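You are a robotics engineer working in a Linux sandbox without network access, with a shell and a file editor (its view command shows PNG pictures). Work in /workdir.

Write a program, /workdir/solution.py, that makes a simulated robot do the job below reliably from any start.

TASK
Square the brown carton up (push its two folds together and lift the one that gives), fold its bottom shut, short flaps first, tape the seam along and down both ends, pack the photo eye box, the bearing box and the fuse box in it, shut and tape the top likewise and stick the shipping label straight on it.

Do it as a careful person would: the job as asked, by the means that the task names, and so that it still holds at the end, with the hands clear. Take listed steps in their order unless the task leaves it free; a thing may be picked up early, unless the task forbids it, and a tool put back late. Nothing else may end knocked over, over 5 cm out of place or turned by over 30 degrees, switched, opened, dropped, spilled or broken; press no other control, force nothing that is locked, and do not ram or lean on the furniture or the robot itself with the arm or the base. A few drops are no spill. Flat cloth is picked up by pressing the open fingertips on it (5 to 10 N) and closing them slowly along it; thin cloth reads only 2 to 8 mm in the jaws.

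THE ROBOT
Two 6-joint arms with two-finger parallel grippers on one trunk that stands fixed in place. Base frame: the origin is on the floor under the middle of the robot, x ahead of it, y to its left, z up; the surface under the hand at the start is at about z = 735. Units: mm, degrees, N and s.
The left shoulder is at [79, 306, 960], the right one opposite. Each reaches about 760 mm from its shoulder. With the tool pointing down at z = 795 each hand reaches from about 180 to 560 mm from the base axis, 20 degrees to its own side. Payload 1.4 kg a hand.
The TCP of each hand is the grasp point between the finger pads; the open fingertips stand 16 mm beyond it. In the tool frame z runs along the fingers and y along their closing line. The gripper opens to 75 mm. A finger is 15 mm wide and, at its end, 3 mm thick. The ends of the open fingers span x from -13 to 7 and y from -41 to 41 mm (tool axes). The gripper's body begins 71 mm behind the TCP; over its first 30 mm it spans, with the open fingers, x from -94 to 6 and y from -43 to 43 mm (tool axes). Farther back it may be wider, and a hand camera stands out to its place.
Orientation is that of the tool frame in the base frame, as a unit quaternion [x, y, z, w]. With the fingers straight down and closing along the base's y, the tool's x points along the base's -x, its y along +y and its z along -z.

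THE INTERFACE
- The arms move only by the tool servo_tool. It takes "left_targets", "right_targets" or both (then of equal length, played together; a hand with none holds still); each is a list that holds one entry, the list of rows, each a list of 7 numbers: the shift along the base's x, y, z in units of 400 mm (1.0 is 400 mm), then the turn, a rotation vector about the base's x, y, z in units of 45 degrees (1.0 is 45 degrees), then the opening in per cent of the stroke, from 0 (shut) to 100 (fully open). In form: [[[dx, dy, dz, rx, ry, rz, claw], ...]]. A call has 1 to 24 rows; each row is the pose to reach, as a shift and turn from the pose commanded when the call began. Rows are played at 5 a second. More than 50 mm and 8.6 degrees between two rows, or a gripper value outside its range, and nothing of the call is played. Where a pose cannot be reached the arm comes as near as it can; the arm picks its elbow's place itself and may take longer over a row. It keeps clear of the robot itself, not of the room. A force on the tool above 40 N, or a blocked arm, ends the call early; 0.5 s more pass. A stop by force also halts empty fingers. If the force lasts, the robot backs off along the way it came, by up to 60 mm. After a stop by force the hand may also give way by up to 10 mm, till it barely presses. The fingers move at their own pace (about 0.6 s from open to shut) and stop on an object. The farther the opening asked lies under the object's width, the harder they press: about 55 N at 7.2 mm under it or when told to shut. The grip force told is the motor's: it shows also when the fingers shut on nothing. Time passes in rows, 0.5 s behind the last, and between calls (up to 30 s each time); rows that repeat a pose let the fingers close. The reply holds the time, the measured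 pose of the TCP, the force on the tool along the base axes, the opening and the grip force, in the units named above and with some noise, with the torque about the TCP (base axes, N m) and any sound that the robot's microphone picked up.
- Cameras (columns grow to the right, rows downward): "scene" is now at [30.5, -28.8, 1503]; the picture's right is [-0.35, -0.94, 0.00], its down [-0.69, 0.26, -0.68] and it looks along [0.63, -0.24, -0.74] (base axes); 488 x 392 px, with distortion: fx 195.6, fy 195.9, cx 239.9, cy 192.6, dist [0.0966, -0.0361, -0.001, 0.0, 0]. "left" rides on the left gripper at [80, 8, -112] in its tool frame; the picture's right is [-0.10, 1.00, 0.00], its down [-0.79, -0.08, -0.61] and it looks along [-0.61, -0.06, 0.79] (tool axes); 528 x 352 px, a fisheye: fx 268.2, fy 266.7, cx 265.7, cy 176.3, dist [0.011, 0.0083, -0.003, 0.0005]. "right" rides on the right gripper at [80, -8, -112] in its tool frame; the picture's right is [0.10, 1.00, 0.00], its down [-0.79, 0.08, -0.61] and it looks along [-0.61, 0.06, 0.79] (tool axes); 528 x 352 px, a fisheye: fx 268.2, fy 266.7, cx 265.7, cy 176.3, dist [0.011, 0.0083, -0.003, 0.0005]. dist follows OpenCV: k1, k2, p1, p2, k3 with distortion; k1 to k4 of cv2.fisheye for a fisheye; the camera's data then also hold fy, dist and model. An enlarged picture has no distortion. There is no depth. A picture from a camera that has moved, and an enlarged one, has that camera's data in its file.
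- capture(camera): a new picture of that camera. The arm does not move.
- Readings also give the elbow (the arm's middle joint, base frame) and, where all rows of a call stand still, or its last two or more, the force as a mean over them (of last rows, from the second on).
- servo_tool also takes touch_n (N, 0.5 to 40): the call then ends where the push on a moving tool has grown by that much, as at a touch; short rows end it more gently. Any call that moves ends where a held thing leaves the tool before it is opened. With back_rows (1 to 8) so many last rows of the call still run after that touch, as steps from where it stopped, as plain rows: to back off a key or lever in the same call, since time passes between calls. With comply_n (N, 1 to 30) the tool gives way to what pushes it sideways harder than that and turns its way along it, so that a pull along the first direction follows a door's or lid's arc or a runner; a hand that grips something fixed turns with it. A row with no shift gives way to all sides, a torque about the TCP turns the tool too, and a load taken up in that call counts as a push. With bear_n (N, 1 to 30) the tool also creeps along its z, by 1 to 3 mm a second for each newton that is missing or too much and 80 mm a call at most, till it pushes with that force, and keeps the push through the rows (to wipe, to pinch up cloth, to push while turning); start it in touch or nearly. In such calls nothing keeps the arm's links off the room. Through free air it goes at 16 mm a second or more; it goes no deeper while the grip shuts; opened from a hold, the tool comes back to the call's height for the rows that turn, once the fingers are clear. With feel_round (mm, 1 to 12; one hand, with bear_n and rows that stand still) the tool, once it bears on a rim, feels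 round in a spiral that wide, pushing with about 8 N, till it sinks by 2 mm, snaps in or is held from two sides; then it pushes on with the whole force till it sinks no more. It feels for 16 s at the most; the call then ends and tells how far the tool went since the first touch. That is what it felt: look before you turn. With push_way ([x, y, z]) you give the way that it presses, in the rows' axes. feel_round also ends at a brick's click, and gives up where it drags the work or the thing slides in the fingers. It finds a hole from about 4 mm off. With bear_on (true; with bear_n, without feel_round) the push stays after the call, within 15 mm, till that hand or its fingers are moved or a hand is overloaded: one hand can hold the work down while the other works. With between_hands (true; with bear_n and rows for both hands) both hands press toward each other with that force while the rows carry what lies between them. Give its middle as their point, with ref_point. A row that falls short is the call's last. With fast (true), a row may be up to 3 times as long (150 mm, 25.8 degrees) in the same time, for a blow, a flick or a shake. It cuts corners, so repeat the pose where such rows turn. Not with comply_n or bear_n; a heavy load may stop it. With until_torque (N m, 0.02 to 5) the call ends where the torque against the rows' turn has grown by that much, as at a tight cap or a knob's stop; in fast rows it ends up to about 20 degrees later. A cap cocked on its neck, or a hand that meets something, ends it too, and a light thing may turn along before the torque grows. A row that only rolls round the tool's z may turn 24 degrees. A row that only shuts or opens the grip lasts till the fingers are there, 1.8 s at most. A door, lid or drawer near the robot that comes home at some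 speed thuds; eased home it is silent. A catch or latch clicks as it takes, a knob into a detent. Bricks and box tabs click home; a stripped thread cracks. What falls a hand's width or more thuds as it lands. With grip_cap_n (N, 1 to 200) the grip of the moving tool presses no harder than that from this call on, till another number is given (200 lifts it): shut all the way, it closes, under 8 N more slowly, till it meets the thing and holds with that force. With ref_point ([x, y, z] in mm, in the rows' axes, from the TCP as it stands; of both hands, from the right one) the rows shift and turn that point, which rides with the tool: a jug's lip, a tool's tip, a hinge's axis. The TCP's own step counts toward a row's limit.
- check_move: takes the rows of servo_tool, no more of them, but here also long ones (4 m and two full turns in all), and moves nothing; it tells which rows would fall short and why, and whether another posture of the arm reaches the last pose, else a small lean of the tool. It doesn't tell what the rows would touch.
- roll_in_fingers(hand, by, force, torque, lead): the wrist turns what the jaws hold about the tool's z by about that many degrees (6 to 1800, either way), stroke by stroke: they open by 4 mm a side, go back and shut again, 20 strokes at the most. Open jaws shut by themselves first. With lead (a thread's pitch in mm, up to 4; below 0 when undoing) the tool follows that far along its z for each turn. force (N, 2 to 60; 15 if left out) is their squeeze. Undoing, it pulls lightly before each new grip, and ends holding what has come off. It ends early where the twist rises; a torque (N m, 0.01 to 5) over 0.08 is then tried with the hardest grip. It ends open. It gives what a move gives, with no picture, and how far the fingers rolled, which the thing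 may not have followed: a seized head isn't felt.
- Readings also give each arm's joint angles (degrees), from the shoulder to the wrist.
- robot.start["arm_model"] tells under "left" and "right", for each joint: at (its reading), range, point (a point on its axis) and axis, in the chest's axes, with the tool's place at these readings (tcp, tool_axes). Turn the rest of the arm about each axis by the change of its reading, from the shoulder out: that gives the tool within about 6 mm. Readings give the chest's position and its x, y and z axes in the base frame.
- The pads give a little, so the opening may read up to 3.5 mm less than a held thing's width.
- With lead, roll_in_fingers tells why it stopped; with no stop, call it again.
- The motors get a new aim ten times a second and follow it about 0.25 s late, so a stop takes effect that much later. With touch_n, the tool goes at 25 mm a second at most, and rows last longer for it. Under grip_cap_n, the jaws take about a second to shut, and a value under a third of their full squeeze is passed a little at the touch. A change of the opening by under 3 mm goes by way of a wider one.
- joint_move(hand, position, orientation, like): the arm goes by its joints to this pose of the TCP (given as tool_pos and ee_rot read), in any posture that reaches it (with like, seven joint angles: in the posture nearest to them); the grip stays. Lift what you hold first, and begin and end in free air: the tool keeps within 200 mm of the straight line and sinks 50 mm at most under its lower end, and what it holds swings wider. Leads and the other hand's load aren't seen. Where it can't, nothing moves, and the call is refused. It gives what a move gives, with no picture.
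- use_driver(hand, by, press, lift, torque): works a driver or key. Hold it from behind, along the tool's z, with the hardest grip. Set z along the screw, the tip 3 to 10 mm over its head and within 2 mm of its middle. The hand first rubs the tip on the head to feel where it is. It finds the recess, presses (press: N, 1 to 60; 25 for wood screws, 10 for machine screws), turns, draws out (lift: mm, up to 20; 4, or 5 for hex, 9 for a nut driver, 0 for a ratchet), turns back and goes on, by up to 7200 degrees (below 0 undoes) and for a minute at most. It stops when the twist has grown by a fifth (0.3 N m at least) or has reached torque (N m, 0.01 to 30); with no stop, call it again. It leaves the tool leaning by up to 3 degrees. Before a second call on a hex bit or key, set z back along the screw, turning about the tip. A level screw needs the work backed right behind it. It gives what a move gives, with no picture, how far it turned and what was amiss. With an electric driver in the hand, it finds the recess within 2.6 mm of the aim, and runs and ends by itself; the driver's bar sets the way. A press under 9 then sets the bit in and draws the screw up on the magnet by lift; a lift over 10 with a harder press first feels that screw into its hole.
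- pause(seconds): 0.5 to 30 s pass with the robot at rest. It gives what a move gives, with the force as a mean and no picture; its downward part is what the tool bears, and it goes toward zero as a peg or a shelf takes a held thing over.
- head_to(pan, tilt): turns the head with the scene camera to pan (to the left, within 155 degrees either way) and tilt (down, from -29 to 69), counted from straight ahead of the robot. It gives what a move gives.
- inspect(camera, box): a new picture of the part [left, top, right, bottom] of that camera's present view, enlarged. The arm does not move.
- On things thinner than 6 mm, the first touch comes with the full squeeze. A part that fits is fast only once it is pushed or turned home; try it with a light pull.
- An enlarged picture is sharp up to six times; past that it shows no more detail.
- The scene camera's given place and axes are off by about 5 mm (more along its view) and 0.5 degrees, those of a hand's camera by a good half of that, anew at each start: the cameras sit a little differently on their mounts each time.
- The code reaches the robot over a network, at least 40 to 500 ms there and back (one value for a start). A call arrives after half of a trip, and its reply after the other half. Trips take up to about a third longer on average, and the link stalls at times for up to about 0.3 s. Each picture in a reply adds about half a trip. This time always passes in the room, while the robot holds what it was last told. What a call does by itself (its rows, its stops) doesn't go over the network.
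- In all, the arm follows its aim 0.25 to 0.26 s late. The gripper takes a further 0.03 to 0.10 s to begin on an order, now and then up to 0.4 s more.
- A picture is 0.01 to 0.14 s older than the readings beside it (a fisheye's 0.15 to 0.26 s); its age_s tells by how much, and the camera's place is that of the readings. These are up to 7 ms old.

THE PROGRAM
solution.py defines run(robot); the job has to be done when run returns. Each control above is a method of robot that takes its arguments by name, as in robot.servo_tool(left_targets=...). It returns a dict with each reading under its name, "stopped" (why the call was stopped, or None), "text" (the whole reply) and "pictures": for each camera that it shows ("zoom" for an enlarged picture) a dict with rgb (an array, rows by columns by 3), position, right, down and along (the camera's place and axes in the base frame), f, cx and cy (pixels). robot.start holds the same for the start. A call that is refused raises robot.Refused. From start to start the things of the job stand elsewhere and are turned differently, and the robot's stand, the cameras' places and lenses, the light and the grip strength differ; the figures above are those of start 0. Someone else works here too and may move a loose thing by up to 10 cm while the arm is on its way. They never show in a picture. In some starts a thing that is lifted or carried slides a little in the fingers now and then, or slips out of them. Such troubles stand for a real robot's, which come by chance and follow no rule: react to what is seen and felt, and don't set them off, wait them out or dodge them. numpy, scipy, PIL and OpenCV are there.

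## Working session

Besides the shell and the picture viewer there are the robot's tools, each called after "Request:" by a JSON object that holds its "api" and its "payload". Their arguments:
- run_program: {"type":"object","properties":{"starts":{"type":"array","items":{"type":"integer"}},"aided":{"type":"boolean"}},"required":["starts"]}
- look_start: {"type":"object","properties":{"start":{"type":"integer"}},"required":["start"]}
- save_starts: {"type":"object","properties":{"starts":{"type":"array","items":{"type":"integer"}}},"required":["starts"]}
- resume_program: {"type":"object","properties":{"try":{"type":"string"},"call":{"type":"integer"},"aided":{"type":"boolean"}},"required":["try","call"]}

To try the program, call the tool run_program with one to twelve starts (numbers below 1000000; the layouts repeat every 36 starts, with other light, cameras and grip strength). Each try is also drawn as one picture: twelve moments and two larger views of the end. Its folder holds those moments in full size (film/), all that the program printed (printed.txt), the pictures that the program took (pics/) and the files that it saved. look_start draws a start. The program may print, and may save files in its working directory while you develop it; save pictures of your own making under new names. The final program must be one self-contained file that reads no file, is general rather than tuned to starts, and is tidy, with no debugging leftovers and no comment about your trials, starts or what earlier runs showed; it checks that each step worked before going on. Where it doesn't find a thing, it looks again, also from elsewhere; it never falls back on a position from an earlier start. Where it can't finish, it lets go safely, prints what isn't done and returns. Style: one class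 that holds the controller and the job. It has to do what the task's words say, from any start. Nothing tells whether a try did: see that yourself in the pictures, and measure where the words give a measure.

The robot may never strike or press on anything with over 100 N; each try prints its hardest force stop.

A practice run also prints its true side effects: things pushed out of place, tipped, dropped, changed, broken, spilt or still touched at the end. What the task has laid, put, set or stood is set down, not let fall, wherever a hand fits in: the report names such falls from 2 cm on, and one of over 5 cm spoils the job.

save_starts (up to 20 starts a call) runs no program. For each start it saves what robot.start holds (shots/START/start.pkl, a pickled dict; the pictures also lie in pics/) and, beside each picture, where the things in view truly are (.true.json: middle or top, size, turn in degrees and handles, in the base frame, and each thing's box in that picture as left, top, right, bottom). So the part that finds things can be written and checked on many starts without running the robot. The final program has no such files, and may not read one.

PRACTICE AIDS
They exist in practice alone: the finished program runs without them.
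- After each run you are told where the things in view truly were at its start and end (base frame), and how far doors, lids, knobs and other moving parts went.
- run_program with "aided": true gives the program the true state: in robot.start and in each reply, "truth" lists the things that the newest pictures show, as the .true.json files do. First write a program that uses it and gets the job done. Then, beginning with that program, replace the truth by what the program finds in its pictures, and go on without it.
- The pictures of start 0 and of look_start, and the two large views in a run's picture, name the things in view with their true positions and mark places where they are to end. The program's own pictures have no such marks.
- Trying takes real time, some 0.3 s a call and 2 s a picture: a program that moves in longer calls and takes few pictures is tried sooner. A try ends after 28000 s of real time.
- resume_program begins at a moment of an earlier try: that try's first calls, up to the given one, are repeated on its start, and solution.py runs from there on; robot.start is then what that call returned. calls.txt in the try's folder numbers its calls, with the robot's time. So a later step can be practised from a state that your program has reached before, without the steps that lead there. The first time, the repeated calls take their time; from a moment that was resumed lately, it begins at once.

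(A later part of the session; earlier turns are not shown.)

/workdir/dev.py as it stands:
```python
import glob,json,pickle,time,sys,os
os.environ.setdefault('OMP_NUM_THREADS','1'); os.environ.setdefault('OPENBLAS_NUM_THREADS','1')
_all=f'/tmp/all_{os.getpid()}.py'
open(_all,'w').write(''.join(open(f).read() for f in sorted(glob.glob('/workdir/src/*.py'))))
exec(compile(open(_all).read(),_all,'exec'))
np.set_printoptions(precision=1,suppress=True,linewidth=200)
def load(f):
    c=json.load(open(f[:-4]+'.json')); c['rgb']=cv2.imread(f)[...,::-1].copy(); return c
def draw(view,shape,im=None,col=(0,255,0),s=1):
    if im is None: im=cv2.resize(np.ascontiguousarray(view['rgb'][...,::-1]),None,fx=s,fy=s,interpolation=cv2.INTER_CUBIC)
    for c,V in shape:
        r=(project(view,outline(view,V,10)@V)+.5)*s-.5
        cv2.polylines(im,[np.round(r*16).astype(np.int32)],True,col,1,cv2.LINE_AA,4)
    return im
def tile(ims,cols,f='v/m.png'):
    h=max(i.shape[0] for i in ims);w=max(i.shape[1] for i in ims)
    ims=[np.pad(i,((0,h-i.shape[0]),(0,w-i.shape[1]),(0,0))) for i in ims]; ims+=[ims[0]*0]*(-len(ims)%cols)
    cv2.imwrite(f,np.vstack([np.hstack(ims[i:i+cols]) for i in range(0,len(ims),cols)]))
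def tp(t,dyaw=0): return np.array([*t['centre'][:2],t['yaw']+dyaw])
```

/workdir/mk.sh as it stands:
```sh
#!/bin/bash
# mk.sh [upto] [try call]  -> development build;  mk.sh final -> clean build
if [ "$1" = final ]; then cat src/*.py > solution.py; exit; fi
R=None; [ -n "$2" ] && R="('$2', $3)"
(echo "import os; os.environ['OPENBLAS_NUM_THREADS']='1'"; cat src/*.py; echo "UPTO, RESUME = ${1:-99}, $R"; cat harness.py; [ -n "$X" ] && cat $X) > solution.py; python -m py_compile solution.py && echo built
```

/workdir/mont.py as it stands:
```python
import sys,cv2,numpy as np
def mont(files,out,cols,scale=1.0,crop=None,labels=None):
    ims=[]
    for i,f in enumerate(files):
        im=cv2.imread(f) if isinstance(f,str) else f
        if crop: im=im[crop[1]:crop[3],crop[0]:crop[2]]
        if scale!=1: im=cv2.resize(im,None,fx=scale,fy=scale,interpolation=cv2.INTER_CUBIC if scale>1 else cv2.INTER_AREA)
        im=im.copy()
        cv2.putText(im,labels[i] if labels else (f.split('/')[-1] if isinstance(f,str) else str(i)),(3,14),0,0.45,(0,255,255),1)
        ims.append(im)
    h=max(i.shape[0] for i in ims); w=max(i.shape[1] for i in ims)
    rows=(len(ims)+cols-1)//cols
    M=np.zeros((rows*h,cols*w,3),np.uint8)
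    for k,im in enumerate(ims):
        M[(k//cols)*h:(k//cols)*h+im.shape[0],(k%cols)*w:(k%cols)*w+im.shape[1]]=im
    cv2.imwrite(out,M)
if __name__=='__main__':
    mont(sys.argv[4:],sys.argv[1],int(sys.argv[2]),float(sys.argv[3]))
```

```bash
cd /workdir && cat src/g_job.py src/h_pack.py; cat sim.py
```

```text
    # ------------------------------------------------------------ handling

    def retry(self, work, *arguments, tries=3):
        """Does a piece of work; if it fails, the hands let go and it begins again."""
        for left in range(tries, 0, -1):
            try:
                return work(*arguments)
            except RuntimeError:
                if left == 1:
                    raise
                self.let_go()

    def let_go(self):
        """Puts back what the hands hold, and takes them clear."""
        for hand in SIDE:
            if self.opening(hand) < 1.5:
                self.loads[hand] = EMPTY
            tip = self.tip(hand)
            width = 0 if self.loads[hand].weight else min(75, self.opening(hand) + 12)
            self.follow({hand: way(shift(z=np.array([0, 60 * (tip[2, 3] < 1000)])) @ tip, width)})
        for hand in SIDE:
            if self.loads[hand].weight:
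                self.set_down(hand, *self.returns[hand])
        self.cap = FIRM
        self.stand_back()

    def grasp(self, hand, name, phases, load, width, cap):
        """Picks a thing up; width is what it measures between the fingers."""
        self.approach({hand: phases})
        offset = on_table(*self.confirm(hand, name)) @ inverse(on_table(*self.places[name]))
        _, down, shut, lift = (moved(offset, whole) for whole in phases)
        self.follow({hand: down})
        if length(origin(self.tip(hand)) - origin(down.poses[-1])) > 9:
            raise RuntimeError(f'the hand did not get round the {name}')
        self.cap = cap
        self.follow({hand: shut}, hold=5)
        if abs(self.opening(hand) - width) > 6:
            raise RuntimeError(f'the {name} is not in the fingers')
        self.loads[hand] = load
        self.returns[hand] = name, leaving(np.concatenate([lift.poses[::-1], shut.poses]), down.widths[0]), self.places[name]
        self.follow({hand: lift})
        if abs(self.opening(hand) - width) > 6:
            raise RuntimeError(f'the {name} slipped')
        del self.places[name]

    def set_down(self, hand, name, phases, place=None):
        """Sets down what the hand holds; place is where that then lies on the table."""
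        width = self.opening(hand)
        self.approach({hand: [part(phases[0], slice(-1))]})
        if abs(self.opening(hand) - width) > 6:
            raise RuntimeError(f'the {name} slipped')
        self.follow({hand: part(phases[0], [-1])}, 8, 2)
        self.loads[hand] = EMPTY
        self.phase({hand: phases}, 1, hold=3)
        self.phase({hand: phases}, 2, 22, 0)
        self.cap = FIRM
        if place is not None:
            self.places[name] = place

    def without(self, name, work):
        """Plans as if a thing were not on the table."""
        place = self.places.pop(name)
        try:
            return work(place)
        finally:
            self.places[name] = place

    def shift_box(self, name, drawback):
        """Carries a box to the spot on the table with the least drawback."""
        self.stand_back()
        self.refind(name)
        carton = self.blocks(['carton'])

        def options(start):
            grips = [(hand, box_grip(name, lean, 0)) for hand in SIDE for lean in (0, 15, 30, 44, -15, -30, -44)]
            picks = [self.rate(hand, self.beside(carton, start, picking(name, grip)), start).min() for hand, grip in grips]
            for k in np.argsort(picks)[:4]:
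                hand, grip = grips[k]
                put = putting(name, grip)

                def cost(spots):
                    balls, radius = floor_balls(HULLS[name][0] * (1, 1.5, 1))
                    balls = carry(on_table(*spots.T), balls)[:, None]
                    edge = np.minimum(spots[:, 0] - self.near, self.left - spots[:, 1]) - 45
                    hand_way = hand_balls(on_table(*spots.T) @ grip, np.full(len(spots), 60), HAND_BALLS)
                    crowd = sum(dread((gap(points, carton[0]) - size).reshape(len(spots), -1).min(1), 10)
                                for points, size in ((balls, radius), (hand_way, HAND_BALLS[:, 3])))
                    return (self.effort([(hand, put)], spots) + self.hindrance(balls, radius, np.inf) + crowd + dread(edge, 8)
                            + drawback(spots) + length(spots[:, :2] - start[:2]) / 150)
                spot, total = search(cost, (self.near + 110, 60, start[2]), (90, 130, 120), 120)
                yield total + picks[k], k, hand, grip, spot, self.plan(hand, self.beside(carton, start, picking(name, grip)), start)
        _, _, hand, grip, spot, pick = self.without(name, lambda start: min(options(start)))
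        self.grasp(hand, name, pick, box_load(name, grip), BOXES[name][1][1], GENTLE)
        self.set_down(hand, name, self.plan(hand, putting(name, grip), spot), spot)

    @staticmethod
    def beside(blocks, place, action):
        """An action at this place, with the cost of coming near these blocks."""
        return clear_of([carry(inverse(on_table(*place)), corners) for corners in blocks], action, 6, np.inf)

    def facing(self, yaw):
        """The carton's place, with that one of its two like directions that is nearer to yaw."""
        x, y, now = self.places['carton']
        self.places['carton'] = np.array([x, y, yaw + wrap(now - yaw, 180)])
        return self.places['carton']

    def slide(self, goal):
        """Slides the flat or the shut carton toward a place, with a fingertip of each hand on it."""
        start, hull = self.places['carton'], bounds(self.shape)
        points = block(*(np.linspace(low + 28, high - 28, 2 + int((high - low) / 110)) for low, high in zip(hull[0, :2], hull[7, :2])),
                       [min(hull[7, 2], 9) if self.corner < 20 else hull[7, 2]])
        actions, choices = [sliding(*point) for point in points], []
        apart = length(points[:, None] - points)
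        lopsided = length((points[:, None] + points)[..., :2] / 2 - hull.mean(0)[:2])
        for share in np.array((1, .6, .3)) * min(1, 40 / (abs(goal[2] - start[2]) + .1)):
            stop = start + share * (goal - start)
            left, right = (np.array([self.rate(hand, action, start, stop).min() for action in actions]) for hand in SIDE)
            leftward = (lambda ys: ys[:, None] - ys)(carry(between(start, stop, [.5])[0], points)[:, 1])
            costs = left[:, None] + right + dread(apart - 60, 40) + dread(leftward - 110, 20) + lopsided / 12 + 12 * (1 - share)
            choices.append((costs.min(), share, stop, np.unravel_index(costs.argmin(), costs.shape)))
        _, _, stop, chosen = min(choices)
        plans = {hand: self.plan(hand, actions[k], start, stop) for hand, k in zip(SIDE, chosen)}
        self.travel({hand: self.route_of(hand, plans[hand][0])[0] for hand in SIDE})
        self.phase(plans, 0)
        self.places['carton'] = stop

    def drag(self, goal):
        """Drags the open carton toward a place by one of its long flaps."""
        start, action, choices = self.places['carton'], dragging(self.middle), []
        if abs(goal[2] - start[2]) > 60:
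            self.turned = True
        for hand, share in itertools.product(SIDE, (1, .75, .5, .3)):
            stop = start + share * (goal - start)
            choices.append((self.rate(hand, action, start, stop).min() + 16 * (1 - share), hand, share, stop))
        _, hand, _, stop = min(choices)
        plans = {hand: self.plan(hand, action, start, stop)}
        self.approach(plans)
        self.cap = GENTLE
        self.phase(plans, 1, hold=5)
        if not 1 < self.opening(hand) < 9:
            raise RuntimeError('the flap is not in the fingers')
        self.phase(plans, 2, 12, 2)
        self.places['carton'] = stop
        self.phase(plans, 3, hold=3)
        self.cap = FIRM
        self.phase(plans, 4, 25, 0)

    def bring(self, needs, yaw, move, hull=None):
        """Moves the carton, and boxes that are in the way, till needs(places, boxes) is low; it is to point about at yaw."""
        hull = bounds(self.shape) if hull is None else hull
        for _ in range(9):
            start = self.places['carton']

            def cost(places, boxes=3):
                return needs(places, boxes) + self.crowding(hull, start, places, boxes) + dread(50 - abs(places[:, 2] - yaw), 3)
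            goal, least = search(cost, (*start[:2], yaw), (60, 70, 14))
            if cost(start[None])[0] < least + 1:
                goal = start
            blame = {name: cost(goal[None], np.inf)[0] - self.without(name, lambda _: cost(goal[None], np.inf)[0])
                     for name in BOXES if name in self.places}
            if blame and max(blame.values()) > 7:
                zone = [carry(frame, hull) for frame in between(start, goal, (.5, 1))]
                self.retry(self.shift_box, max(blame, key=blame.get),
                           lambda spots: sum(dread(gap(vectors(*spots.T[:2], TABLE), corners) - 70, 35) for corners in zone))
            elif goal is start:
                return
            else:
                move(goal)
            self.measure()
        raise RuntimeError('the carton does not go where it is needed')

    def tip_over(self, frame, half, before, after, shape, needs):
        """Gives the carton a quarter turn, into this shape and to where needs(places, boxes) is low."""
        start, works = self.places['carton'], [(hand, tipping(hand, frame, half, before, after)) for hand in SIDE]
        hull = bounds(self.shape + shape)
        goal = search(lambda places: self.effort(works, start, places) + needs(places, 3) + self.crowding(hull, start, places),
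                      start, (35, 45, 8))[0]
        plans = {hand: self.plan(hand, action, start, goal) for hand, action in works}
        self.approach(plans)
        self.phase(plans, 1, 8, 2)
        if length(origin(self.tip('left')) - origin(self.tip('right'))) < 2 * half - 25:
            raise RuntimeError('the carton is not between the hands')
        self.phase(plans, 2, 15)
        self.phase(plans, 3, 12, 0)
        self.places['carton'], earlier, self.shape = goal, self.shape, shape
        if self.measure(shape, earlier):
            raise RuntimeError('the carton did not turn over')

    # ------------------------------------------------------------ the steps

    def both(self, action, *arguments):
        return [(hand, action(hand, *arguments)) for hand in SIDE]

    def needs(self, works):
        return lambda places, boxes: self.effort(works, places, boxes=boxes)

    def square_up(self):
        """Opens the carton and bends it beyond square, by so much that it springs back to square."""
        first = self.both(tipping, ACROSS, 113.4, 78.4, UPSIDE_DOWN)
        bends = dict.fromkeys(SIDE, 134.)
        for _ in range(7):
            self.measure_corner()
            if abs(self.corner - 90) < 3:
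                return
            if self.corner < 10:
                self.shape = SHAPES['carton']
                self.bring(self.needs(self.both(squaring, 'right', FLAT, 134) + first), -90, self.slide)
            pusher = 'right' if self.corner < 90 else 'left'
            corner = min(self.corner, 180 - self.corner)
            if corner > 70 and pusher == self.pusher:
                bends[pusher] = min(bends[pusher] + 89.5 - corner, 155)
            self.pusher = pusher
            plans = {hand: self.plan(hand, action) for hand, action in self.both(squaring, pusher, corner, bends[pusher])}
            self.approach(plans)
            if corner < 10:
                self.reading = self.robot.pause(seconds=.5)
                for hand in SIDE:
                    if abs(self.tip(hand)[2, 3] - TABLE) < 7:
                        self.touches[hand].append(self.bent_joints(hand))
                        self.fit_arm(hand)
            self.phase(plans, 1, 10, 2)
            self.phase(plans, 2, 25, 0)
            self.phase({pusher: plans[pusher]}, 3, 10, 4)
            self.phase({pusher: plans[pusher]}, 4, 18, 0)
            self.shape = lying_shape(80)
        raise RuntimeError('the carton does not stay square')

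    def stand_up(self):
        self.measure()
        self.middle = UPSIDE_DOWN
        self.tip_over(ACROSS, 113.4, 78.4, UPSIDE_DOWN, standing(UPSIDE_DOWN), self.needs(self.both(creasing, UPSIDE_DOWN)))

    def fold_short_flaps(self):
        self.measure()
        works = self.both(creasing, self.middle)
        self.facing(-90)
        self.bring(self.needs(works), -90, self.drag)
        plans = {hand: self.plan(hand, action) for hand, action in works}
        self.approach(plans)
        self.phase(plans, 1, 15, 15)
        self.phase(plans, 2, 20, 0)
        if self.measure(standing(self.middle, 90), standing(self.middle)):
            raise RuntimeError('the short flaps stay up')

    def choose_gun_grip(self):
        def best(place):
            grips = [(cost, gun_grip(*style)) for cost, style in styles({35: 0, 42: 1, 27: 2, 47: 3}, {-45: 0, -65: 2, -90: 5})]
            action = [(cost, taking(shift(z=GUN_REST) @ grip, 52, 100)) for cost, grip in grips]
            return grips[self.rate('right', action, place).argmin()][1], self.plan('right', action, place)
        return self.without('tape gun', best)

    def tape_shut(self):
        """Folds the long flaps, holds them with the left hand and tapes them with the right."""
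        self.measure()
        grip, _ = self.choose_gun_grip()
        seam, side = holding(self.middle)
        folds = self.both(folding, self.middle)
        works = folds + [('left', seam), ('left', side), ('right', taping(self.middle, grip), gun_load(grip))]
        if self.middle == UPSIDE_DOWN:
            works += self.both(tipping, shift(), 78.4, UPSIDE_DOWN, 113.4)
        self.facing(0)
        self.bring(self.needs(works), 10, self.drag)
        self.stand_back(PARKED, ['right'])
        self.refind('tape gun')

        plans = {hand: self.plan(hand, action) for hand, action in folds}
        seam, side = self.plan('left', seam), self.plan('left', side)
        self.approach(plans)
        self.phase(plans, 1, 10, 2)
        self.reading = self.robot.pause(seconds=8.)
        if max(self.tip(hand)[2, 3] for hand in SIDE) > plans['left'][1].poses[-1, 2, 3] + 14:
            raise RuntimeError('the long flaps do not shut')
        self.shape = standing(self.middle, 90, 90)
        self.follow({'left': chain([plans['left'][2], seam[0]])}, 15, 2)
        self.phase({'right': plans['right']}, 2, 22, 0)

        grip = self.take_gun()
        tape = self.plan('right', taping(self.middle, grip), load=self.loads['right'])
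        self.approach({'right': tape})
        self.heard = ''
        self.roll(tape[1], seam[0])
        self.follow({'left': chain([seam[1], side[0]])}, 15)
        self.roll(tape[2], side[0])
        early, self.heard = 'snap' in self.heard, ''
        for k in range(len(tape[3].poses)):
            if 'snap' not in self.heard:
                self.roll(part(tape[3], [k]), side[0])
        cut = 'snap' in self.heard
        self.follow({'right': tape[4], 'left': side[1]}, 20)
        self.stand_back(hands=['left'])
        self.set_down('right', *self.returns['right'])
        if early or not cut:
            raise RuntimeError('the tape was not cut at the end of its way')
        self.measure()

    def take_gun(self):
        grip, pick = self.choose_gun_grip()
        self.grasp('right', 'tape gun', pick, gun_load(grip), 22, FIRM)
        return grip

    def roll(self, tape, hold):
        """The gun follows a way while the left hand holds the carton against it."""
        forces = hold.forces[-1] - .8 * tape.forces * (1, 1, 0)
        self.follow({'right': tape, 'left': way(hold.poses[-1], hold.widths[-1], forces)}, 11)

    def turn_upright(self):
        """Two quarter turns, over a short wall."""
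        on_end = placed(shift(z=113.4) @ turn(Y, 90), carton_shape(upper=[90] * 4))
        self.facing(0)
        self.retry(self.tip_over, shift(), 78.4, UPSIDE_DOWN, 113.4, on_end, self.needs(self.both(tipping, shift(), 78.4, 113.4, UPRIGHT)))
        self.retry(self.tip_over, shift(), 78.4, 113.4, UPRIGHT, standing(UPRIGHT), lambda places, boxes: 0)
        self.middle = UPRIGHT

    def packing_options(self, name):
        """For each hand and grip that fit in the carton: both, the packing and the picking."""
        grips = [box_grip(name, lean, x) for lean in (0, 12, -12, 22, -22) for x in (0, 12, -12)]
        options = [(grip, packing(name, grip)) for grip in grips]
        options = sorted((option for option in options if option[1]), key=lambda option: min(cost for cost, _ in option[1]))
        return [(hand, grip, action, [option for option in picking(name, grip) if option[0] < 5])
                for hand in SIDE for grip, action in options[:6]]

    def pick_costs(self, name, options):
        carton = self.blocks(['carton'])
        return self.without(name, lambda place: np.array([self.rate(hand, self.beside(carton, place, pick), place).min()
                                                          for hand, _, _, pick in options]))

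    def place_for_packing(self):
        self.measure()
        options = {name: self.packing_options(name) for name in BOXES}
        picks = {name: np.minimum(self.pick_costs(name, options[name]), 10) for name in BOXES}

        def needs(places, boxes):
            return sum(np.min([self.effort([(hand, action)], places, boxes=0) + pick
                               for (hand, _, action, _), pick in zip(options[name], picks[name])], 0) for name in BOXES)
        self.bring(needs, self.facing(-40)[2], self.drag)

    def pack(self, name):
        """Packs a box; one that no hand can take straight to the carton is first laid within reach."""
        options = self.packing_options(name)
        for _ in range(3):
            self.measure()
            self.refind(name)
            packs = np.array([self.effort([(hand, action)], self.places['carton']) for hand, _, action, _ in options])
            costs = packs + self.pick_costs(name, options)
            if costs.min() < packs.min() + 16:
                break
            hand, _, _, pick = options[packs.argmin()]
            self.shift_box(name, lambda spots: self.effort([(hand, pick)], spots))
        else:
            raise RuntimeError(f'the {name} is out of reach')
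        hand, grip, action, pick = options[costs.argmin()]
        carton = self.blocks(['carton'])
        pick = self.without(name, lambda place: self.plan(hand, self.beside(carton, place, pick), place))
        self.grasp(hand, name, pick, box_load(name, grip), BOXES[name][1][1], GENTLE)
        self.set_down(hand, name, self.plan(hand, action))

    def stick_label(self):
        self.measure()
        self.refind('label')
        top = UPRIGHT + HALF_HEIGHTS[0] + BOARD
        grips = [(cost, hand, label_grip(*style)) for hand in SIDE
                 for cost, style in styles({0: 0, 20: .5, -20: .5, 38: 1.5, -38: 1.5, 52: 4, -52: 4}, {90: 0, -90: 0})]
        picks = self.without('label', lambda place: [cost + self.effort([(hand, peeling(grip))], place) for cost, hand, grip in grips])
        options = []
        for k, side in itertools.product(np.argsort(picks)[:8], (30, -30)):
            _, hand, grip = grips[k]
            frame = shift(0, side, top)
            stick = sticking(frame, grip)
            options.append((picks[k], hand, grip, stick, dabbing(frame, stick[0][1][3].poses[0])))

        def costs(places, boxes):
            return np.array([pick + self.effort([(hand, stick), (OTHER[hand], dab)], places) for pick, hand, _, stick, dab in options])
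        self.facing(0)
        self.bring(lambda places, boxes: costs(places, boxes).min(0), 0, self.slide)
        _, hand, grip, stick, dab = options[costs(self.places['carton'], 0).argmin()]
        pick = self.without('label', lambda place: self.plan(hand, peeling(grip), place))
        stick, dab = {hand: self.plan(hand, stick)}, {OTHER[hand]: self.plan(OTHER[hand], dab)}
        self.approach({hand: pick})
        self.follow({hand: pick[1]}, 10, 2)
        self.follow({hand: pick[2]}, hold=5)
        self.follow({hand: pick[3]}, 7)
        self.approach(stick)
        self.phase(stick, 1, 6, 2)
        self.approach(dab)
        self.phase(stick, 2, 6, 2)
        self.phase(stick, 3, hold=3)
        self.phase(stick, 4, 8)
        self.stand_back(hands=[hand])
        self.phase(dab, 1)
        self.measure()

    def steps(self):
        shut = [('fold the short flaps', self.fold_short_flaps), ('fold the long flaps and tape the seam', self.tape_shut)]
        return [('find the things', self.survey), ('locate the hands', self.calibrate), ('square the carton up', self.square_up),
                ('stand it bottom up', self.stand_up), *((f'{name} of the bottom', step) for name, step in shut),
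                ('turn it upright', self.turn_upright), ('bring it within reach', self.place_for_packing),
                *((f'pack the {name}', lambda name=name: self.pack(name)) for name in BOXES),
                *((f'{name} of the top', step) for name, step in shut), ('stick the label on', self.stick_label)]

    def run(self):
        steps = self.steps()
        try:
            while steps:
                self.retry(steps[0][1])
                del steps[0]
            self.stand_back()
        except (RuntimeError, self.robot.Refused) as trouble:
            print(f'Stopped: {trouble}. Not done:', '; '.join(name for name, _ in steps))
            self.let_go()


def run(robot):
    Packer(robot).run()
"""Offline planning test: perfect perception, kinematic arms."""
from dev import *
LAY=pickle.load(open('/workdir/layouts.pkl','rb'))
FIX={6:dict(edges=(324,400)),10:dict(edges=(224,420)),9:{'tape gun':(450,-520,0)},28:{'tape gun':(440,-536,10)},24:{'tape gun':(520,-500,12)},35:{'tape gun':(500,-620,12)},
     4:{'tape gun':(615,-610,20)},1:{'leaflet':(652,-434,1)}}
class Fake:
    class Refused(Exception): pass
    def __init__(s,n): s.start=pickle.load(open(f'/workdir/shots/{n}/start.pkl','rb'))
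    def pause(s,**k): return s.start
class Sim(Packer):
    def __init__(s,n,verbose):
        super().__init__(Fake(n)); s.n=n; s.rows=0; s.log=[]; s.verbose=verbose; s.bent=False; s.worst=0
        for h in SIDE: s.errors[h][[3,6]]=3,12
    def say(s,t): s.log.append(t)
    def survey(s):
        P=dict(LAY[s.n],**FIX.get(s.n,{})); s.near,s.left=P.pop('edges'); s.places={k:np.array(v,float) for k,v in P.items()}
    def calibrate(s): s.say('views %d %d'%tuple(len(np.unique(s.view_points(h),axis=0)) for h in SIDE))
    def refind(s,name): pass
    def confirm(s,hand,name): s.expect=22 if name=='tape gun' else BOXES[name][1][1]; return s.places[name]
    def fit_arm(s,h): pass
    def measure(s,*shapes):
        s.stand_back()
        if shapes: s.shape=shapes[0]
        return 0
    def measure_corner(s):
        s.stand_back()
        if s.pusher: s.corner=90; s.shape=lying_shape(90)
    def drag(s,g): s.expect=3; super().drag(g); s.say('drag %s'%s.places['carton'].round())
    def slide(s,g): super().slide(g); s.say('slide %s'%s.places['carton'].round())
    def shift_box(s,n,d): super().shift_box(n,d); s.say('BOX %s %s'%(n[:5],s.places[n].round()))
    def tip_over(s,*a): super().tip_over(*a); s.say('tip %s'%s.places['carton'].round())
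    def opening(s,h): return s.expect
    def tip(s,h): return s.last[h]
    last={}
    def follow(s,ways,*a,**k):
        for h,w in ways.items(): s.last[h]=w.poses[-1]
        super().follow(ways,*a,**k)
    def roll(s,t,h):
        super().roll(t,h)
        if len(t.poses)==1: s.heard+='snap'
    def drive(s,routes,step=36,hold=0):
        for h,r in routes.items(): s.command[h]=r[-1]
        s.rows+=max(map(len,routes.values()))+hold+3
    def travel(s,goals):
        if not s.verbose>1: return s.drive({h:g[None] for h,g in goals.items()})
        super().travel(goals)
    def plan(s,hand,action,start=None,goal=None,load=EMPTY):
        c=s.rate(hand,action,s.places['carton'] if start is None else start,goal,load); s.worst=max(s.worst,c.min())
        s.say('%s%.0f'%(hand[0],c.min())+('!' if c.min()>20 else ''))
        return super().plan(hand,action,start,goal,load)
    def retry(s,work,*a,**k): return work(*a)
    def go(s,upto=99):
        for name,step in s.steps()[:upto]:
            t=time.time(); s.log=[]
            try: step()
            except RuntimeError as e:
                print(s.n,'FAIL',name,e,*s.log); return
            if s.verbose or any('!' in x for x in s.log): print(f'{s.n:2d} {name[:22]:22s} {time.time()-t:4.1f}s',*s.log,flush=True)
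        print(s.n,'done worst %.0f rows'%s.worst,s.rows,flush=True)
if __name__=='__main__':
    for n in eval(sys.argv[1]): Sim(n,int(sys.argv[2])).go(int(sys.argv[3]) if len(sys.argv)>3 else 99)
```

```bash
cd /workdir && ./mk.sh 6 && cat dry.py | head -40; cat last.sh; ls runs | tail; cat /tmp/mon.txt | tail -5; ps aux | head -20
```

```text
built
"""Offline stand-in: plays rows kinematically so that reach errors show before a real try."""
import sys,pickle,runpy,numpy as np,json,glob
from scipy.spatial.transform import Rotation as Rot
class Fake:
    class Refused(Exception): pass
    def __init__(s,n,over=None):
        s.start=pickle.load(open(f'/workdir/shots/{n}/start.pkl','rb')); s.d=dict(s.start)
        T={}
        for f in glob.glob(f'/workdir/shots/{n}/pics/*.true.json'):
            for t in json.load(open(f))['things']: T[t['name']]=t
        T.setdefault('red tape gun',dict(name='red tape gun',centre=[450,-560,764],yaw=10)); T.setdefault('carton leaflet',dict(name='carton leaflet',centre=[750,-260,868],yaw=-90)); T.setdefault('brown carton',dict(name='brown carton',centre=[450,-200,737],yaw=-90))
        s.start['truth']=s.d['truth']=list(T.values())
        if over: s.start.update(over); s.d.update(over)
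    def servo_tool(s,**k):
        for h in('left','right'):
            if h+'_targets' in k:
                r=np.array(k[h+'_targets'][0][-1])
                s.d[h+'_tool_pos']=list(np.array(s.d[h+'_tool_pos'])+r[:3]*400)
                s.d[h+'_ee_rot']=list((Rot.from_rotvec(np.radians(r[3:6]*45))*Rot.from_quat(s.d[h+'_ee_rot'])).as_quat())
                s.d[h+'_gripper_width']=r[6]*.75
        return {k:v for k,v in s.d.items() if k!='arm_model'}
    def pause(s,**k): return dict(s.d)
    head_to=capture=check_move=joint_move=pause
    def inspect(s,camera,box): return dict(s.d,pictures={'zoom':s.start['pictures'][camera]})
if __name__=='__main__':
    import os; os.makedirs('/tmp/dry',exist_ok=True); os.chdir('/tmp/dry')
    runpy.run_path('/workdir/solution.py')['run'](Fake(int(sys.argv[1]),eval(sys.argv[2]) if len(sys.argv)>2 else None))
#!/bin/bash
# montage of the zooms of the newest run: last.sh cols scale [glob]
d=$(ls -d runs/* | sort -t/ -k2 -n | tail -1); python3 mont.py v/m.png ${1:-3} ${2:-1} $(ls $d/pics/${3:-*zoom}.png); echo $d
036_start26
036_start27
036_start32
036_start34
036_start4
036_start8
037_start22
037_start25
037_start28
037_start30
%CPU   RSS COMMAND
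 0.2     0 [kdamond.0]
 0.2 13232 /process_api --firecracker-init --addr 0.0.0.0:2024 --max-ws-buffer-size 32768 --block-local-connec
Mem:            3984         318        3601          13         285        3666
USER       PID %CPU %MEM    VSZ   RSS TTY      STAT START   TIME COMMAND
root         1  0.2  0.3  65388 13360 ?        S<Ll 08:42   0:36 /process_api --firecracker-init --addr 0.0.0.0:2024 --max-ws-buffer-size 32768 --block-local-connections --log-vsock-port 5002 --control-vsock-port 5001 --listen-vsock-port 2024 --tcp-readiness-only --auth-required
root         2  0.0  0.0      0     0 ?        S    08:42   0:00 [kthreadd]
root         3  0.0  0.0      0     0 ?        S    08:42   0:00 [pool_workqueue_release]
root         4  0.0  0.0      0     0 ?        I<   08:42   0:00 [kworker/R-rcu_gp]
root         5  0.0  0.0      0     0 ?        I<   08:42   0:00 [kworker/R-sync_wq]
root         6  0.0  0.0      0     0 ?        I<   08:42   0:00 [kworker/R-kvfree_rcu_reclaim]
root         7  0.0  0.0      0     0 ?        I<   08:42   0:00 [kworker/R-slub_flushwq]
root         8  0.0  0.0      0     0 ?        I<   08:42   0:00 [kworker/R-netns]
root        10  0.0  0.0      0     0 ?        I<   08:42   0:00 [kworker/0:0H-kblockd]
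root        13  0.0  0.0      0     0 ?        I<   08:42   0:00 [kworker/R-mm_percpu_wq]
root        14  0.0  0.0      0     0 ?        S    08:42   0:00 [ksoftirqd/0]
root        15  0.0  0.0      0     0 ?        I    08:42   0:01 [rcu_preempt]
root        16  0.0  0.0      0     0 ?        S    08:42   0:00 [rcu_exp_par_gp_kthread_worker/0]
root        17  0.0  0.0      0     0 ?        S    08:42   0:00 [rcu_exp_gp_kthread_worker]
root        18  0.0  0.0      0     0 ?        S    08:42   0:00 [migration/0]
root        19  0.0  0.0      0     0 ?        I<   08:42   0:00 [kworker/R-vmap_drain]
root        20  0.0  0.0      0     0 ?        I<   08:42   0:00 [kworker/R-vmap_drain_helpers]
root        21  0.0  0.0      0     0 ?        S    08:42   0:00 [cpuhp/0]
root        22  0.0  0.0      0     0 ?        S    08:42   0:00 [cpuhp/1]
```

Request:
{"api": "run_program", "payload": {"starts": [28,22,30,25], "aided": true}}

```text
start 28: the program ran to its end; ended at 272 s after 172 calls; force stops 0; side effects: none; picture: runs/038_start28/film.png
truly, at the start (base frame, mm): brown carton middle [411.0, -125.0, 737.0], turned -90.0 degrees; photo eye box middle [493.0, 99.0, 754.0], turned -95.0 degrees; brown carton inside top [366.0, -125.0, 813.0], turned -90.0 degrees; bearing box middle [540.0, 239.0, 750.0], turned 59.0 degrees; fuse box middle [364.0, 247.0, 748.0], turned 115.0 degrees; shipping label middle [586.0, 125.0, 810.0], turned -90.0 degrees; brown carton left bottom flap middle [326.0, -90.0, 743.0], turned to 0.0 degrees (shut 90.0, open 0.0); brown carton front bottom flap middle [322.0, -125.0, 737.0], turned to 0.0 degrees (shut 90.0, open 0.0); brown carton left wall middle [411.0, -90.0, 743.0], turned to 2.0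 degrees (shut 90.0, open 0.0); brown carton back bottom flap middle [322.0, -275.0, 746.0], turned to 0.0 degrees (shut 90.0, open 0.0); brown carton left top flap middle [496.0, -90.0, 743.0], turned to 0.0 degrees (shut 90.0, open 0.0); brown carton back wall middle [411.0, -275.0, 746.0], turned to 178.0 degrees (shut 90.0, open 0.0); brown carton front top flap middle [500.0, -125.0, 737.0], turned to 0.0 degrees (shut 90.0, open 0.0); brown carton back top flap middle [500.0, -275.0, 746.0], turned to 0.0 degrees (shut 90.0, open 0.0); label feeder middle [612.0, 125.0, 772.0], turned -90.0 degrees
truly, at the end (base frame, mm): brown carton middle [411.0, -125.0, 737.0], turned -90.0 degrees; photo eye box middle [493.0, 99.0, 754.0], turned -95.0 degrees; brown carton inside top [366.0, -125.0, 813.0], turned -90.0 degrees; bearing box middle [540.0, 239.0, 750.0], turned 59.0 degrees; fuse box middle [364.0, 247.0, 748.0], turned 115.0 degrees; shipping label middle [586.0, 125.0, 810.0], turned -90.0 degrees; brown carton back bottom flap middle [322.0, -275.0, 746.0], turned to 0.0 degrees (shut 90.0, open 0.0); brown carton back wall middle [411.0, -275.0, 746.0], turned to 178.0 degrees (shut 90.0, open 0.0); red tape gun middle [440.0, -536.0, 764.0], turned 10.0 degrees; brown carton back top flap middle [500.0, -275.0, 746.0], turned to 0.0 degrees (shut 90.0, open 0.0); label feeder middle [612.0, 125.0, 772.0], turned -90.0 degrees; brown carton front bottom flap middle [322.0, -125.0, 737.0], turned to 0.0 degrees (shut 90.0, open 0.0); brown carton left bottom flap middle [326.0, -90.0, 743.0], turned to 0.0 degrees (shut 90.0, open 0.0); brown carton left wall middle [411.0, -90.0, 743.0], turned to 2.0 degrees (shut 90.0, open 0.0); brown carton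 front top flap middle [500.0, -125.0, 737.0], turned to 0.0 degrees (shut 90.0, open 0.0); brown carton left top flap middle [496.0, -90.0, 743.0], turned to 0.0 degrees (shut 90.0, open 0.0)
truly, parts that move: brown carton left bottom flap turns from 90 (shut) to 0 (open) degrees: 0 at the start, 0 to 0 on the way, 0 at the end; brown carton front bottom flap turns from 90 (shut) to 0 (open) degrees: 0 at the start, 0 to 0 on the way, 0 at the end; brown carton left wall turns from 90 (shut) to 0 (open) degrees: 2 at the start, 2 to 2 on the way, 2 at the end; brown carton back bottom flap turns from 90 (shut) to 0 (open) degrees: 0 at the start, 0 to 0 on the way, 0 at the end; brown carton left top flap turns from 90 (shut) to 0 (open) degrees: 0 at the start, 0 to 0 on the way, 0 at the end; brown carton back wall turns from 90 (shut) to 0 (open) degrees: 178 at the start, 178 to 178 on the way, 178 at the end; brown carton front top flap turns from 90 (shut) to 0 (open) degrees: 0 at the start, 0 to 0 on the way, 0 at the end; brown carton back top flap turns from 90 (shut) to 0 (open) degrees: 0 at the start, 0 to 0 on the way, 0 at the end
Stopped: a pose was out of reach. Not done: locate the hands; square the carton up; stand it bottom up; fold the short flaps of the bottom; fold the long flaps and tape the seam of the bottom

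start 22: the program ran to its end; ended at 267 s after 154 calls; force stops 0; side effects: none; picture: runs/038_start22/film.png
truly, at the start (base frame, mm): photo eye box middle [320.0, 56.0, 754.0], turned -78.0 degrees; brown carton inside top [378.0, -142.0, 813.0], turned -109.0 degrees; bearing box middle [420.0, 108.0, 750.0], turned -25.0 degrees; fuse box middle [374.0, 234.0, 748.0], turned -131.0 degrees; shipping label middle [603.0, 56.0, 810.0], turned -71.0 degrees; brown carton front bottom flap middle [336.0, -128.0, 737.0], turned to 0.0 degrees (shut 90.0, open 0.0); brown carton left bottom flap middle [351.0, -96.0, 743.0], turned to 0.0 degrees (shut 90.0, open 0.0); brown carton left wall middle [432.0, -123.0, 743.0], turned to 2.0 degrees (shut 90.0, open 0.0); brown carton back bottom flap middle [289.0, -270.0, 746.0], turned to 0.0 degrees (shut 90.0, open 0.0); brown carton back wall middle [373.0, -298.0, 746.0], turned to 178.0 degrees (shut 90.0, open 0.0); brown carton front top flap middle [505.0, -184.0, 737.0], turned to 0.0 degrees (shut 90.0, open 0.0); brown carton left top flap middle [512.0, -150.0, 743.0], turned to 0.0 degrees (shut 90.0, open 0.0); brown carton back top flap middle [457.0, -326.0, 746.0], turned to 0.0 degrees (shut 90.0, open 0.0); label feeder middle [627.0, 65.0, 772.0], turned -71.0 degrees; red tape gun middle [495.0, -509.0, 764.0], turned -4.0 degrees
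truly, at the end (base frame, mm): brown carton middle [421.0, -156.0, 737.0], turned -109.0 degrees; photo eye box middle [320.0, 56.0, 754.0], turned -78.0 degrees; brown carton inside top [378.0, -142.0, 813.0], turned -109.0 degrees; bearing box middle [420.0, 108.0, 750.0], turned -25.0 degrees; fuse box middle [374.0, 234.0, 748.0], turned -131.0 degrees; shipping label middle [603.0, 56.0, 810.0], turned -71.0 degrees; brown carton back wall middle [373.0, -298.0, 746.0], turned to 178.0 degrees (shut 90.0, open 0.0); brown carton back top flap middle [457.0, -326.0, 746.0], turned to 0.0 degrees (shut 90.0, open 0.0); brown carton back bottom flap middle [289.0, -270.0, 746.0], turned to 0.0 degrees (shut 90.0, open 0.0); red tape gun middle [495.0, -509.0, 764.0], turned -4.0 degrees; brown carton front top flap middle [505.0, -184.0, 737.0], turned to 0.0 degrees (shut 90.0, open 0.0); brown carton front bottom flap middle [336.0, -128.0, 737.0], turned to 0.0 degrees (shut 90.0, open 0.0); brown carton left wall middle [432.0, -123.0, 743.0], turned to 2.0 degrees (shut 90.0, open 0.0); brown carton left top flap middle [512.0, -150.0, 743.0], turned to 0.0 degrees (shut 90.0, open 0.0); brown carton left bottom flap middle [351.0, -96.0, 743.0], turned to 0.0 degrees (shut 90.0, open 0.0); label feeder middle [627.0, 65.0, 772.0], turned -71.0 degrees
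truly, parts that move: brown carton front bottom flap turns from 90 (shut) to 0 (open) degrees: 0 at the start, 0 to 0 on the way, 0 at the end; brown carton left bottom flap turns from 90 (shut) to 0 (open) degrees: 0 at the start, 0 to 0 on the way, 0 at the end; brown carton left wall turns from 90 (shut) to 0 (open) degrees: 2 at the start, 2 to 2 on the way, 2 at the end; brown carton back bottom flap turns from 90 (shut) to 0 (open) degrees: 0 at the start, 0 to 0 on the way, 0 at the end; brown carton back wall turns from 90 (shut) to 0 (open) degrees: 178 at the start, 178 to 178 on the way, 178 at the end; brown carton front top flap turns from 90 (shut) to 0 (open) degrees: 0 at the start, 0 to 0 on the way, 0 at the end; brown carton left top flap turns from 90 (shut) to 0 (open) degrees: 0 at the start, 0 to 0 on the way, 0 at the end; brown carton back top flap turns from 90 (shut) to 0 (open) degrees: 0 at the start, 0 to 0 on the way, 0 at the end
Stopped: a pose was out of reach. Not done: locate the hands; square the carton up; stand it bottom up; fold the short flaps of the bottom; fold the long flaps and tape the seam of the bottom

start 30: the program ran to its end; ended at 798 s after 288 calls; force stops 2, the hardest at 40 N; side effects: none; picture: runs/038_start30/film.png
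truly, at the start (base frame, mm): brown carton middle [511.0, -175.0, 737.0], turned -90.0 degrees; photo eye box middle [393.0, 127.0, 754.0], turned -2.0 degrees; brown carton inside top [466.0, -175.0, 813.0], turned -90.0 degrees; bearing box middle [473.0, 216.0, 750.0], turned -81.0 degrees; fuse box middle [506.0, 34.0, 748.0], turned -103.0 degrees; shipping label middle [686.0, 75.0, 810.0], turned -90.0 degrees; brown carton left bottom flap middle [426.0, -140.0, 743.0], turned to 0.0 degrees (shut 90.0, open 0.0); brown carton front bottom flap middle [422.0, -175.0, 737.0], turned to 0.0 degrees (shut 90.0, open 0.0); brown carton left wall middle [511.0, -140.0, 743.0], turned to 2.0 degrees (shut 90.0, open 0.0); brown carton back bottom flap middle [422.0, -325.0, 746.0], turned to 0.0 degrees (shut 90.0, open 0.0); brown carton back wall middle [511.0, -325.0, 746.0], turned to 178.0 degrees (shut 90.0, open 0.0); brown carton left top flap middle [596.0, -140.0, 743.0], turned to 0.0 degrees (shut 90.0, open 0.0); brown carton front top flap middle [600.0, -175.0, 737.0], turned to 0.0 degrees (shut 90.0, open 0.0); brown carton back top flap middle [600.0, -325.0, 746.0], turned to 0.0 degrees (shut 90.0, open 0.0)
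truly, at the end (base frame, mm): brown carton middle [468.0, -102.0, 861.0], turned 171.0 degrees; photo eye box middle [392.0, 284.0, 754.0], turned 39.0 degrees; brown carton inside top [457.0, -178.0, 906.0], turned 171.0 degrees; bearing box middle [498.0, 278.0, 750.0], turned -114.0 degrees; fuse box middle [590.0, 240.0, 748.0], turned -35.0 degrees; shipping label middle [686.0, 75.0, 810.0], turned -90.0 degrees; brown carton back wall middle [439.0, -253.0, 861.0], turned to 92.6 degrees (shut 90.0, open 0.0); brown carton back bottom flap middle [445.0, -215.0, 912.0], turned to 90.2 degrees (shut 90.0, open 0.0); brown carton right bottom flap middle [381.0, -168.0, 908.0], turned to 90.3 degrees (shut 90.0, open 0.0); brown carton right wall middle [343.0, -161.0, 861.0], turned to 87.4 degrees (shut 90.0, open 0.0); brown carton back top flap middle [439.0, -252.0, 773.0], turned to 1.4 degrees (shut 90.0, open 0.0); brown carton left bottom flap middle [527.0, -187.0, 908.0], turned to 90.0 degrees (shut 90.0, open 0.0); brown carton front bottom flap middle [463.0, -140.0, 912.0], turned to 90.3 degrees (shut 90.0, open 0.0); brown carton left wall middle [564.0, -194.0, 861.0], turned to 87.4 degrees (shut 90.0, open 0.0); brown carton right top flap middle [343.0, -161.0, 777.0], turned to -0.1 degrees (shut 90.0, open 0.0); red tape gun middle [544.0, -592.0, 764.0], turned 11.0 degrees
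truly, parts that move: brown carton left bottom flap turns from 90 (shut) to 0 (open) degrees: 0 at the start, -1 to 153.5 on the way, 90 at the end; brown carton front bottom flap turns from 90 (shut) to 0 (open) degrees: 0 at the start, -0.1 to 90.3 on the way, 90.3 at the end; brown carton left wall turns from 90 (shut) to 0 (open) degrees: 2 at the start, 2 to 135 on the way, 87.4 at the end; brown carton back bottom flap turns from 90 (shut) to 0 (open) degrees: 0 at the start, -0.8 to 90.3 on the way, 90.2 at the end; brown carton back wall turns from 90 (shut) to 0 (open) degrees: 178 at the start, 45 to 178 on the way, 92.6 at the end; brown carton left top flap turns from 90 (shut) to 0 (open) degrees: 0 at the start, -0.6 to 2.4 on the way, 1.1 at the end; brown carton front top flap turns from 90 (shut) to 0 (open) degrees: 0 at the start, -0.5 to 6.2 on the way, 1.2 at the end; brown carton back top flap turns from 90 (shut) to 0 (open) degrees: 0 at the start, -1.3 to 5 on the way, 1.4 at the end

start 25: the program ran to its end; ended at 507 s after 216 calls; force stops 0; side effects: none; picture: runs/038_start25/film.png
truly, at the start (base frame, mm): brown carton middle [337.0, -215.0, 737.0], turned -75.0 degrees; photo eye box middle [271.0, -4.0, 754.0], turned -93.0 degrees; brown carton inside top [294.0, -227.0, 813.0], turned -75.0 degrees; bearing box middle [435.0, -9.0, 750.0], turned -81.0 degrees; fuse box middle [394.0, 181.0, 748.0], turned -23.0 degrees; shipping label middle [562.0, 113.0, 810.0], turned -102.0 degrees; brown carton left wall middle [328.0, -181.0, 743.0], turned to 2.0 degrees (shut 90.0, open 0.0); brown carton left bottom flap middle [246.0, -203.0, 743.0], turned to 0.0 degrees (shut 90.0, open 0.0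); brown carton front bottom flap middle [251.0, -238.0, 737.0], turned to 0.0 degrees (shut 90.0, open 0.0); brown carton left top flap middle [410.0, -159.0, 743.0], turned to 0.0 degrees (shut 90.0, open 0.0); brown carton back wall middle [375.0, -360.0, 746.0], turned to 178.0 degrees (shut 90.0, open 0.0); brown carton front top flap middle [423.0, -192.0, 737.0], turned to 0.0 degrees (shut 90.0, open 0.0); brown carton back bottom flap middle [289.0, -383.0, 746.0], turned to 0.0 degrees (shut 90.0, open 0.0); brown carton back top flap middle [461.0, -337.0, 746.0], turned to 0.0 degrees (shut 90.0, open 0.0); red tape gun middle [442.0, -557.0, 764.0], turned 15.0 degrees; label feeder middle [587.0, 108.0, 772.0], turned -102.0 degrees
truly, at the end (base frame, mm): brown carton middle [381.0, -24.0, 861.0], turned -174.0 degrees; photo eye box middle [293.0, 247.0, 754.0], turned 66.0 degrees; brown carton inside top [389.0, -101.0, 906.0], turned -174.0 degrees; bearing box middle [488.0, 258.0, 750.0], turned -160.0 degrees; fuse box middle [394.0, 181.0, 748.0], turned -23.0 degrees; shipping label middle [562.0, 113.0, 810.0], turned -102.0 degrees; brown carton back wall middle [392.0, -178.0, 861.0], turned to 92.5 degrees (shut 90.0, open 0.0); brown carton back bottom flap middle [387.0, -140.0, 912.0], turned to 90.3 degrees (shut 90.0, open 0.0); red tape gun middle [446.0, -560.0, 764.0], turned 15.0 degrees; brown carton right bottom flap middle [313.0, -111.0, 907.0], turned to 91.1 degrees (shut 90.0, open 0.0); brown carton back top flap middle [392.0, -177.0, 773.0], turned to 1.3 degrees (shut 90.0, open 0.0); brown carton right wall middle [275.0, -114.0, 861.0], turned to 87.5 degrees (shut 90.0, open 0.0); brown carton left bottom flap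 middle [459.0, -91.0, 906.0], turned to 93.4 degrees (shut 90.0, open 0.0); brown carton front bottom flap middle [385.0, -62.0, 912.0], turned to 90.4 degrees (shut 90.0, open 0.0); label feeder middle [587.0, 108.0, 772.0], turned -102.0 degrees; brown carton left wall middle [497.0, -89.0, 861.0], turned to 87.5 degrees (shut 90.0, open 0.0)
truly, parts that move: brown carton left wall turns from 90 (shut) to 0 (open) degrees: 2 at the start, 2 to 135 on the way, 87.5 at the end; brown carton left bottom flap turns from 90 (shut) to 0 (open) degrees: 0 at the start, 0 to 156.2 on the way, 93.4 at the end; brown carton front bottom flap turns from 90 (shut) to 0 (open) degrees: 0 at the start, -0.2 to 90.4 on the way, 90.4 at the end; brown carton left top flap turns from 90 (shut) to 0 (open) degrees: 0 at the start, 0 to 2.2 on the way, 1.1 at the end; brown carton back wall turns from 90 (shut) to 0 (open) degrees: 178 at the start, 45 to 178 on the way, 92.5 at the end; brown carton front top flap turns from 90 (shut) to 0 (open) degrees: 0 at the start, -3.2 to 1.4 on the way, -0.5 at the end; brown carton back bottom flap turns from 90 (shut) to 0 (open) degrees: 0 at the start, 0 to 90.4 on the way, 90.3 at the end; brown carton back top flap turns from 90 (shut) to 0 (open) degrees: 0 at the start, 0 to 4.6 on the way, 1.3 at the end
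Stopped: the flap is not in the fingers. Not done: fold the long flaps and tape the seam of the bottom
```

```bash
cd /workdir; cut -c1-330 runs/038_start28/log.txt | head -50; tail -5 /tmp/mon.txt; sort -k1 -n -r /tmp/mon.txt | head -5
```

```text
   0    0    0 ==== 0 find the things
  29   26    4 survey: edges 226.0 412.0
      label [576.  129.9  -0.3] true ([586.0, 125.0, 810.0], -90.0, 0)
      leaflet [ 840. -238.    4.] true None
      fuse box [353.6 254.7 114.3] true ([364.0, 247.0, 748.0], 115.0, 0)
      photo eye box [482.1 104.4  84.8] true ([493.0, 99.0, 754.0], -95.0, 0)
      tape gun [ 424.4 -530.4   10.3] true ([440.0, -536.0, 764.0], 10.0, 0)
      bearing box [530.1 245.5  58.3] true ([540.0, 239.0, 750.0], 59.0, 0)
      carton [ 395.8 -127.1  -90. ] true ([411.0, -125.0, 737.0], -90.0, 0)
  29   26    4 ==== 1 locate the hands
  73  105    6 REACH  139.4, 46.5, 94.4, -2.3]
right_elbow: [-150.0, -387.1, 1053.1]
right hand out of reach, approached as far as the arm can: row 15 (row 15: the arm would meet the robot's body; short by 6.0 mm and 2.0 degrees)
right joints allow a turn about the tool's z of: [160.0, -150.0]
chest position: [0.0, 0.1, 959.9]
chest axes: [[1.0, 0.0, 0.0], [0.0, 1.0, 0.0], [0.0, 0.0, 1.0]]
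head pan, tilt: [10.1, 56.1]
  75  106    6 let_go RuntimeError: a pose was out of reach
  76  108    6 follow: l [ 123.  534. 1018.] e[ 0. -0.  0.] F[0. 0. 0.] w12
  77  109    6 follow: r [ 241. -242. 1036.] e[-0.  0. -0.] F[0. 0. 0.] w12
  78  113    6 ==== 1 locate the hands
 120  184    8 REACH  139.4, 46.4, 94.8, -1.8]
right_elbow: [-148.9, -388.1, 1052.0]
right hand out of reach, approached as far as the arm can: row 15 (row 15: the arm would meet the robot's body; short by 4.0 mm and 2.0 degrees)
right joints allow a turn about the tool's z of: [160.0, -150.0]
chest position: [0.0, 0.1, 959.9]
chest axes: [[1.0, 0.0, 0.0], [0.0, 1.0, 0.0], [0.0, 0.0, 1.0]]
head pan, tilt: [10.1, 56.1]
 122  186    8 let_go RuntimeError: a pose was out of reach
 123  187    8 follow: l [ 124.  534. 1019.] e[ 0. -0.  0.] F[0. 0. 0.] w12
 124  188    8 follow: r [ 242. -241. 1036.] e[-0.  0. -0.] F[0. 0. 0.] w12
 125  192    9 ==== 1 locate the hands
 167  264   11 REACH  139.3, 46.7, 93.1, -2.7]
right_elbow: [-152.1, -383.0, 1051.9]
right hand out of reach, approached as far as the arm can: row 15 (row 15: the arm would meet the robot's body; short by 5.0 mm and 2.0 degrees)
right joints allow a turn about the tool's z of: [160.0, -150.0]
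chest position: [0.0, 0.1, 959.9]
chest axes: [[1.0, 0.0, 0.0], [0.0, 1.0, 0.0], [0.0, 0.0, 1.0]]
head pan, tilt: [10.1, 56.1]
 169  266   11 let_go RuntimeError: a pose was out of reach
 170  267   11 follow: l [ 124.  534. 1020.] e[ 0.  0. -0.] F[0. 0. 0.] w12
 171  268   11 follow: r [ 241. -242. 1036.] e[-0. -0. -0.] F[0. 0. 0.] w12
 172  272   11 end
%CPU   RSS COMMAND
 0.2     0 [kdamond.0]
 0.2 13392 /process_api --firecracker-init --addr 0.0.0.0:2024 --max-ws-buffer-size 32768 --block-local-connec
Mem:            3984         261        3814          13          65        3723
 100  3948 ps -eo pcpu,rss,args --sort=-pcpu
```

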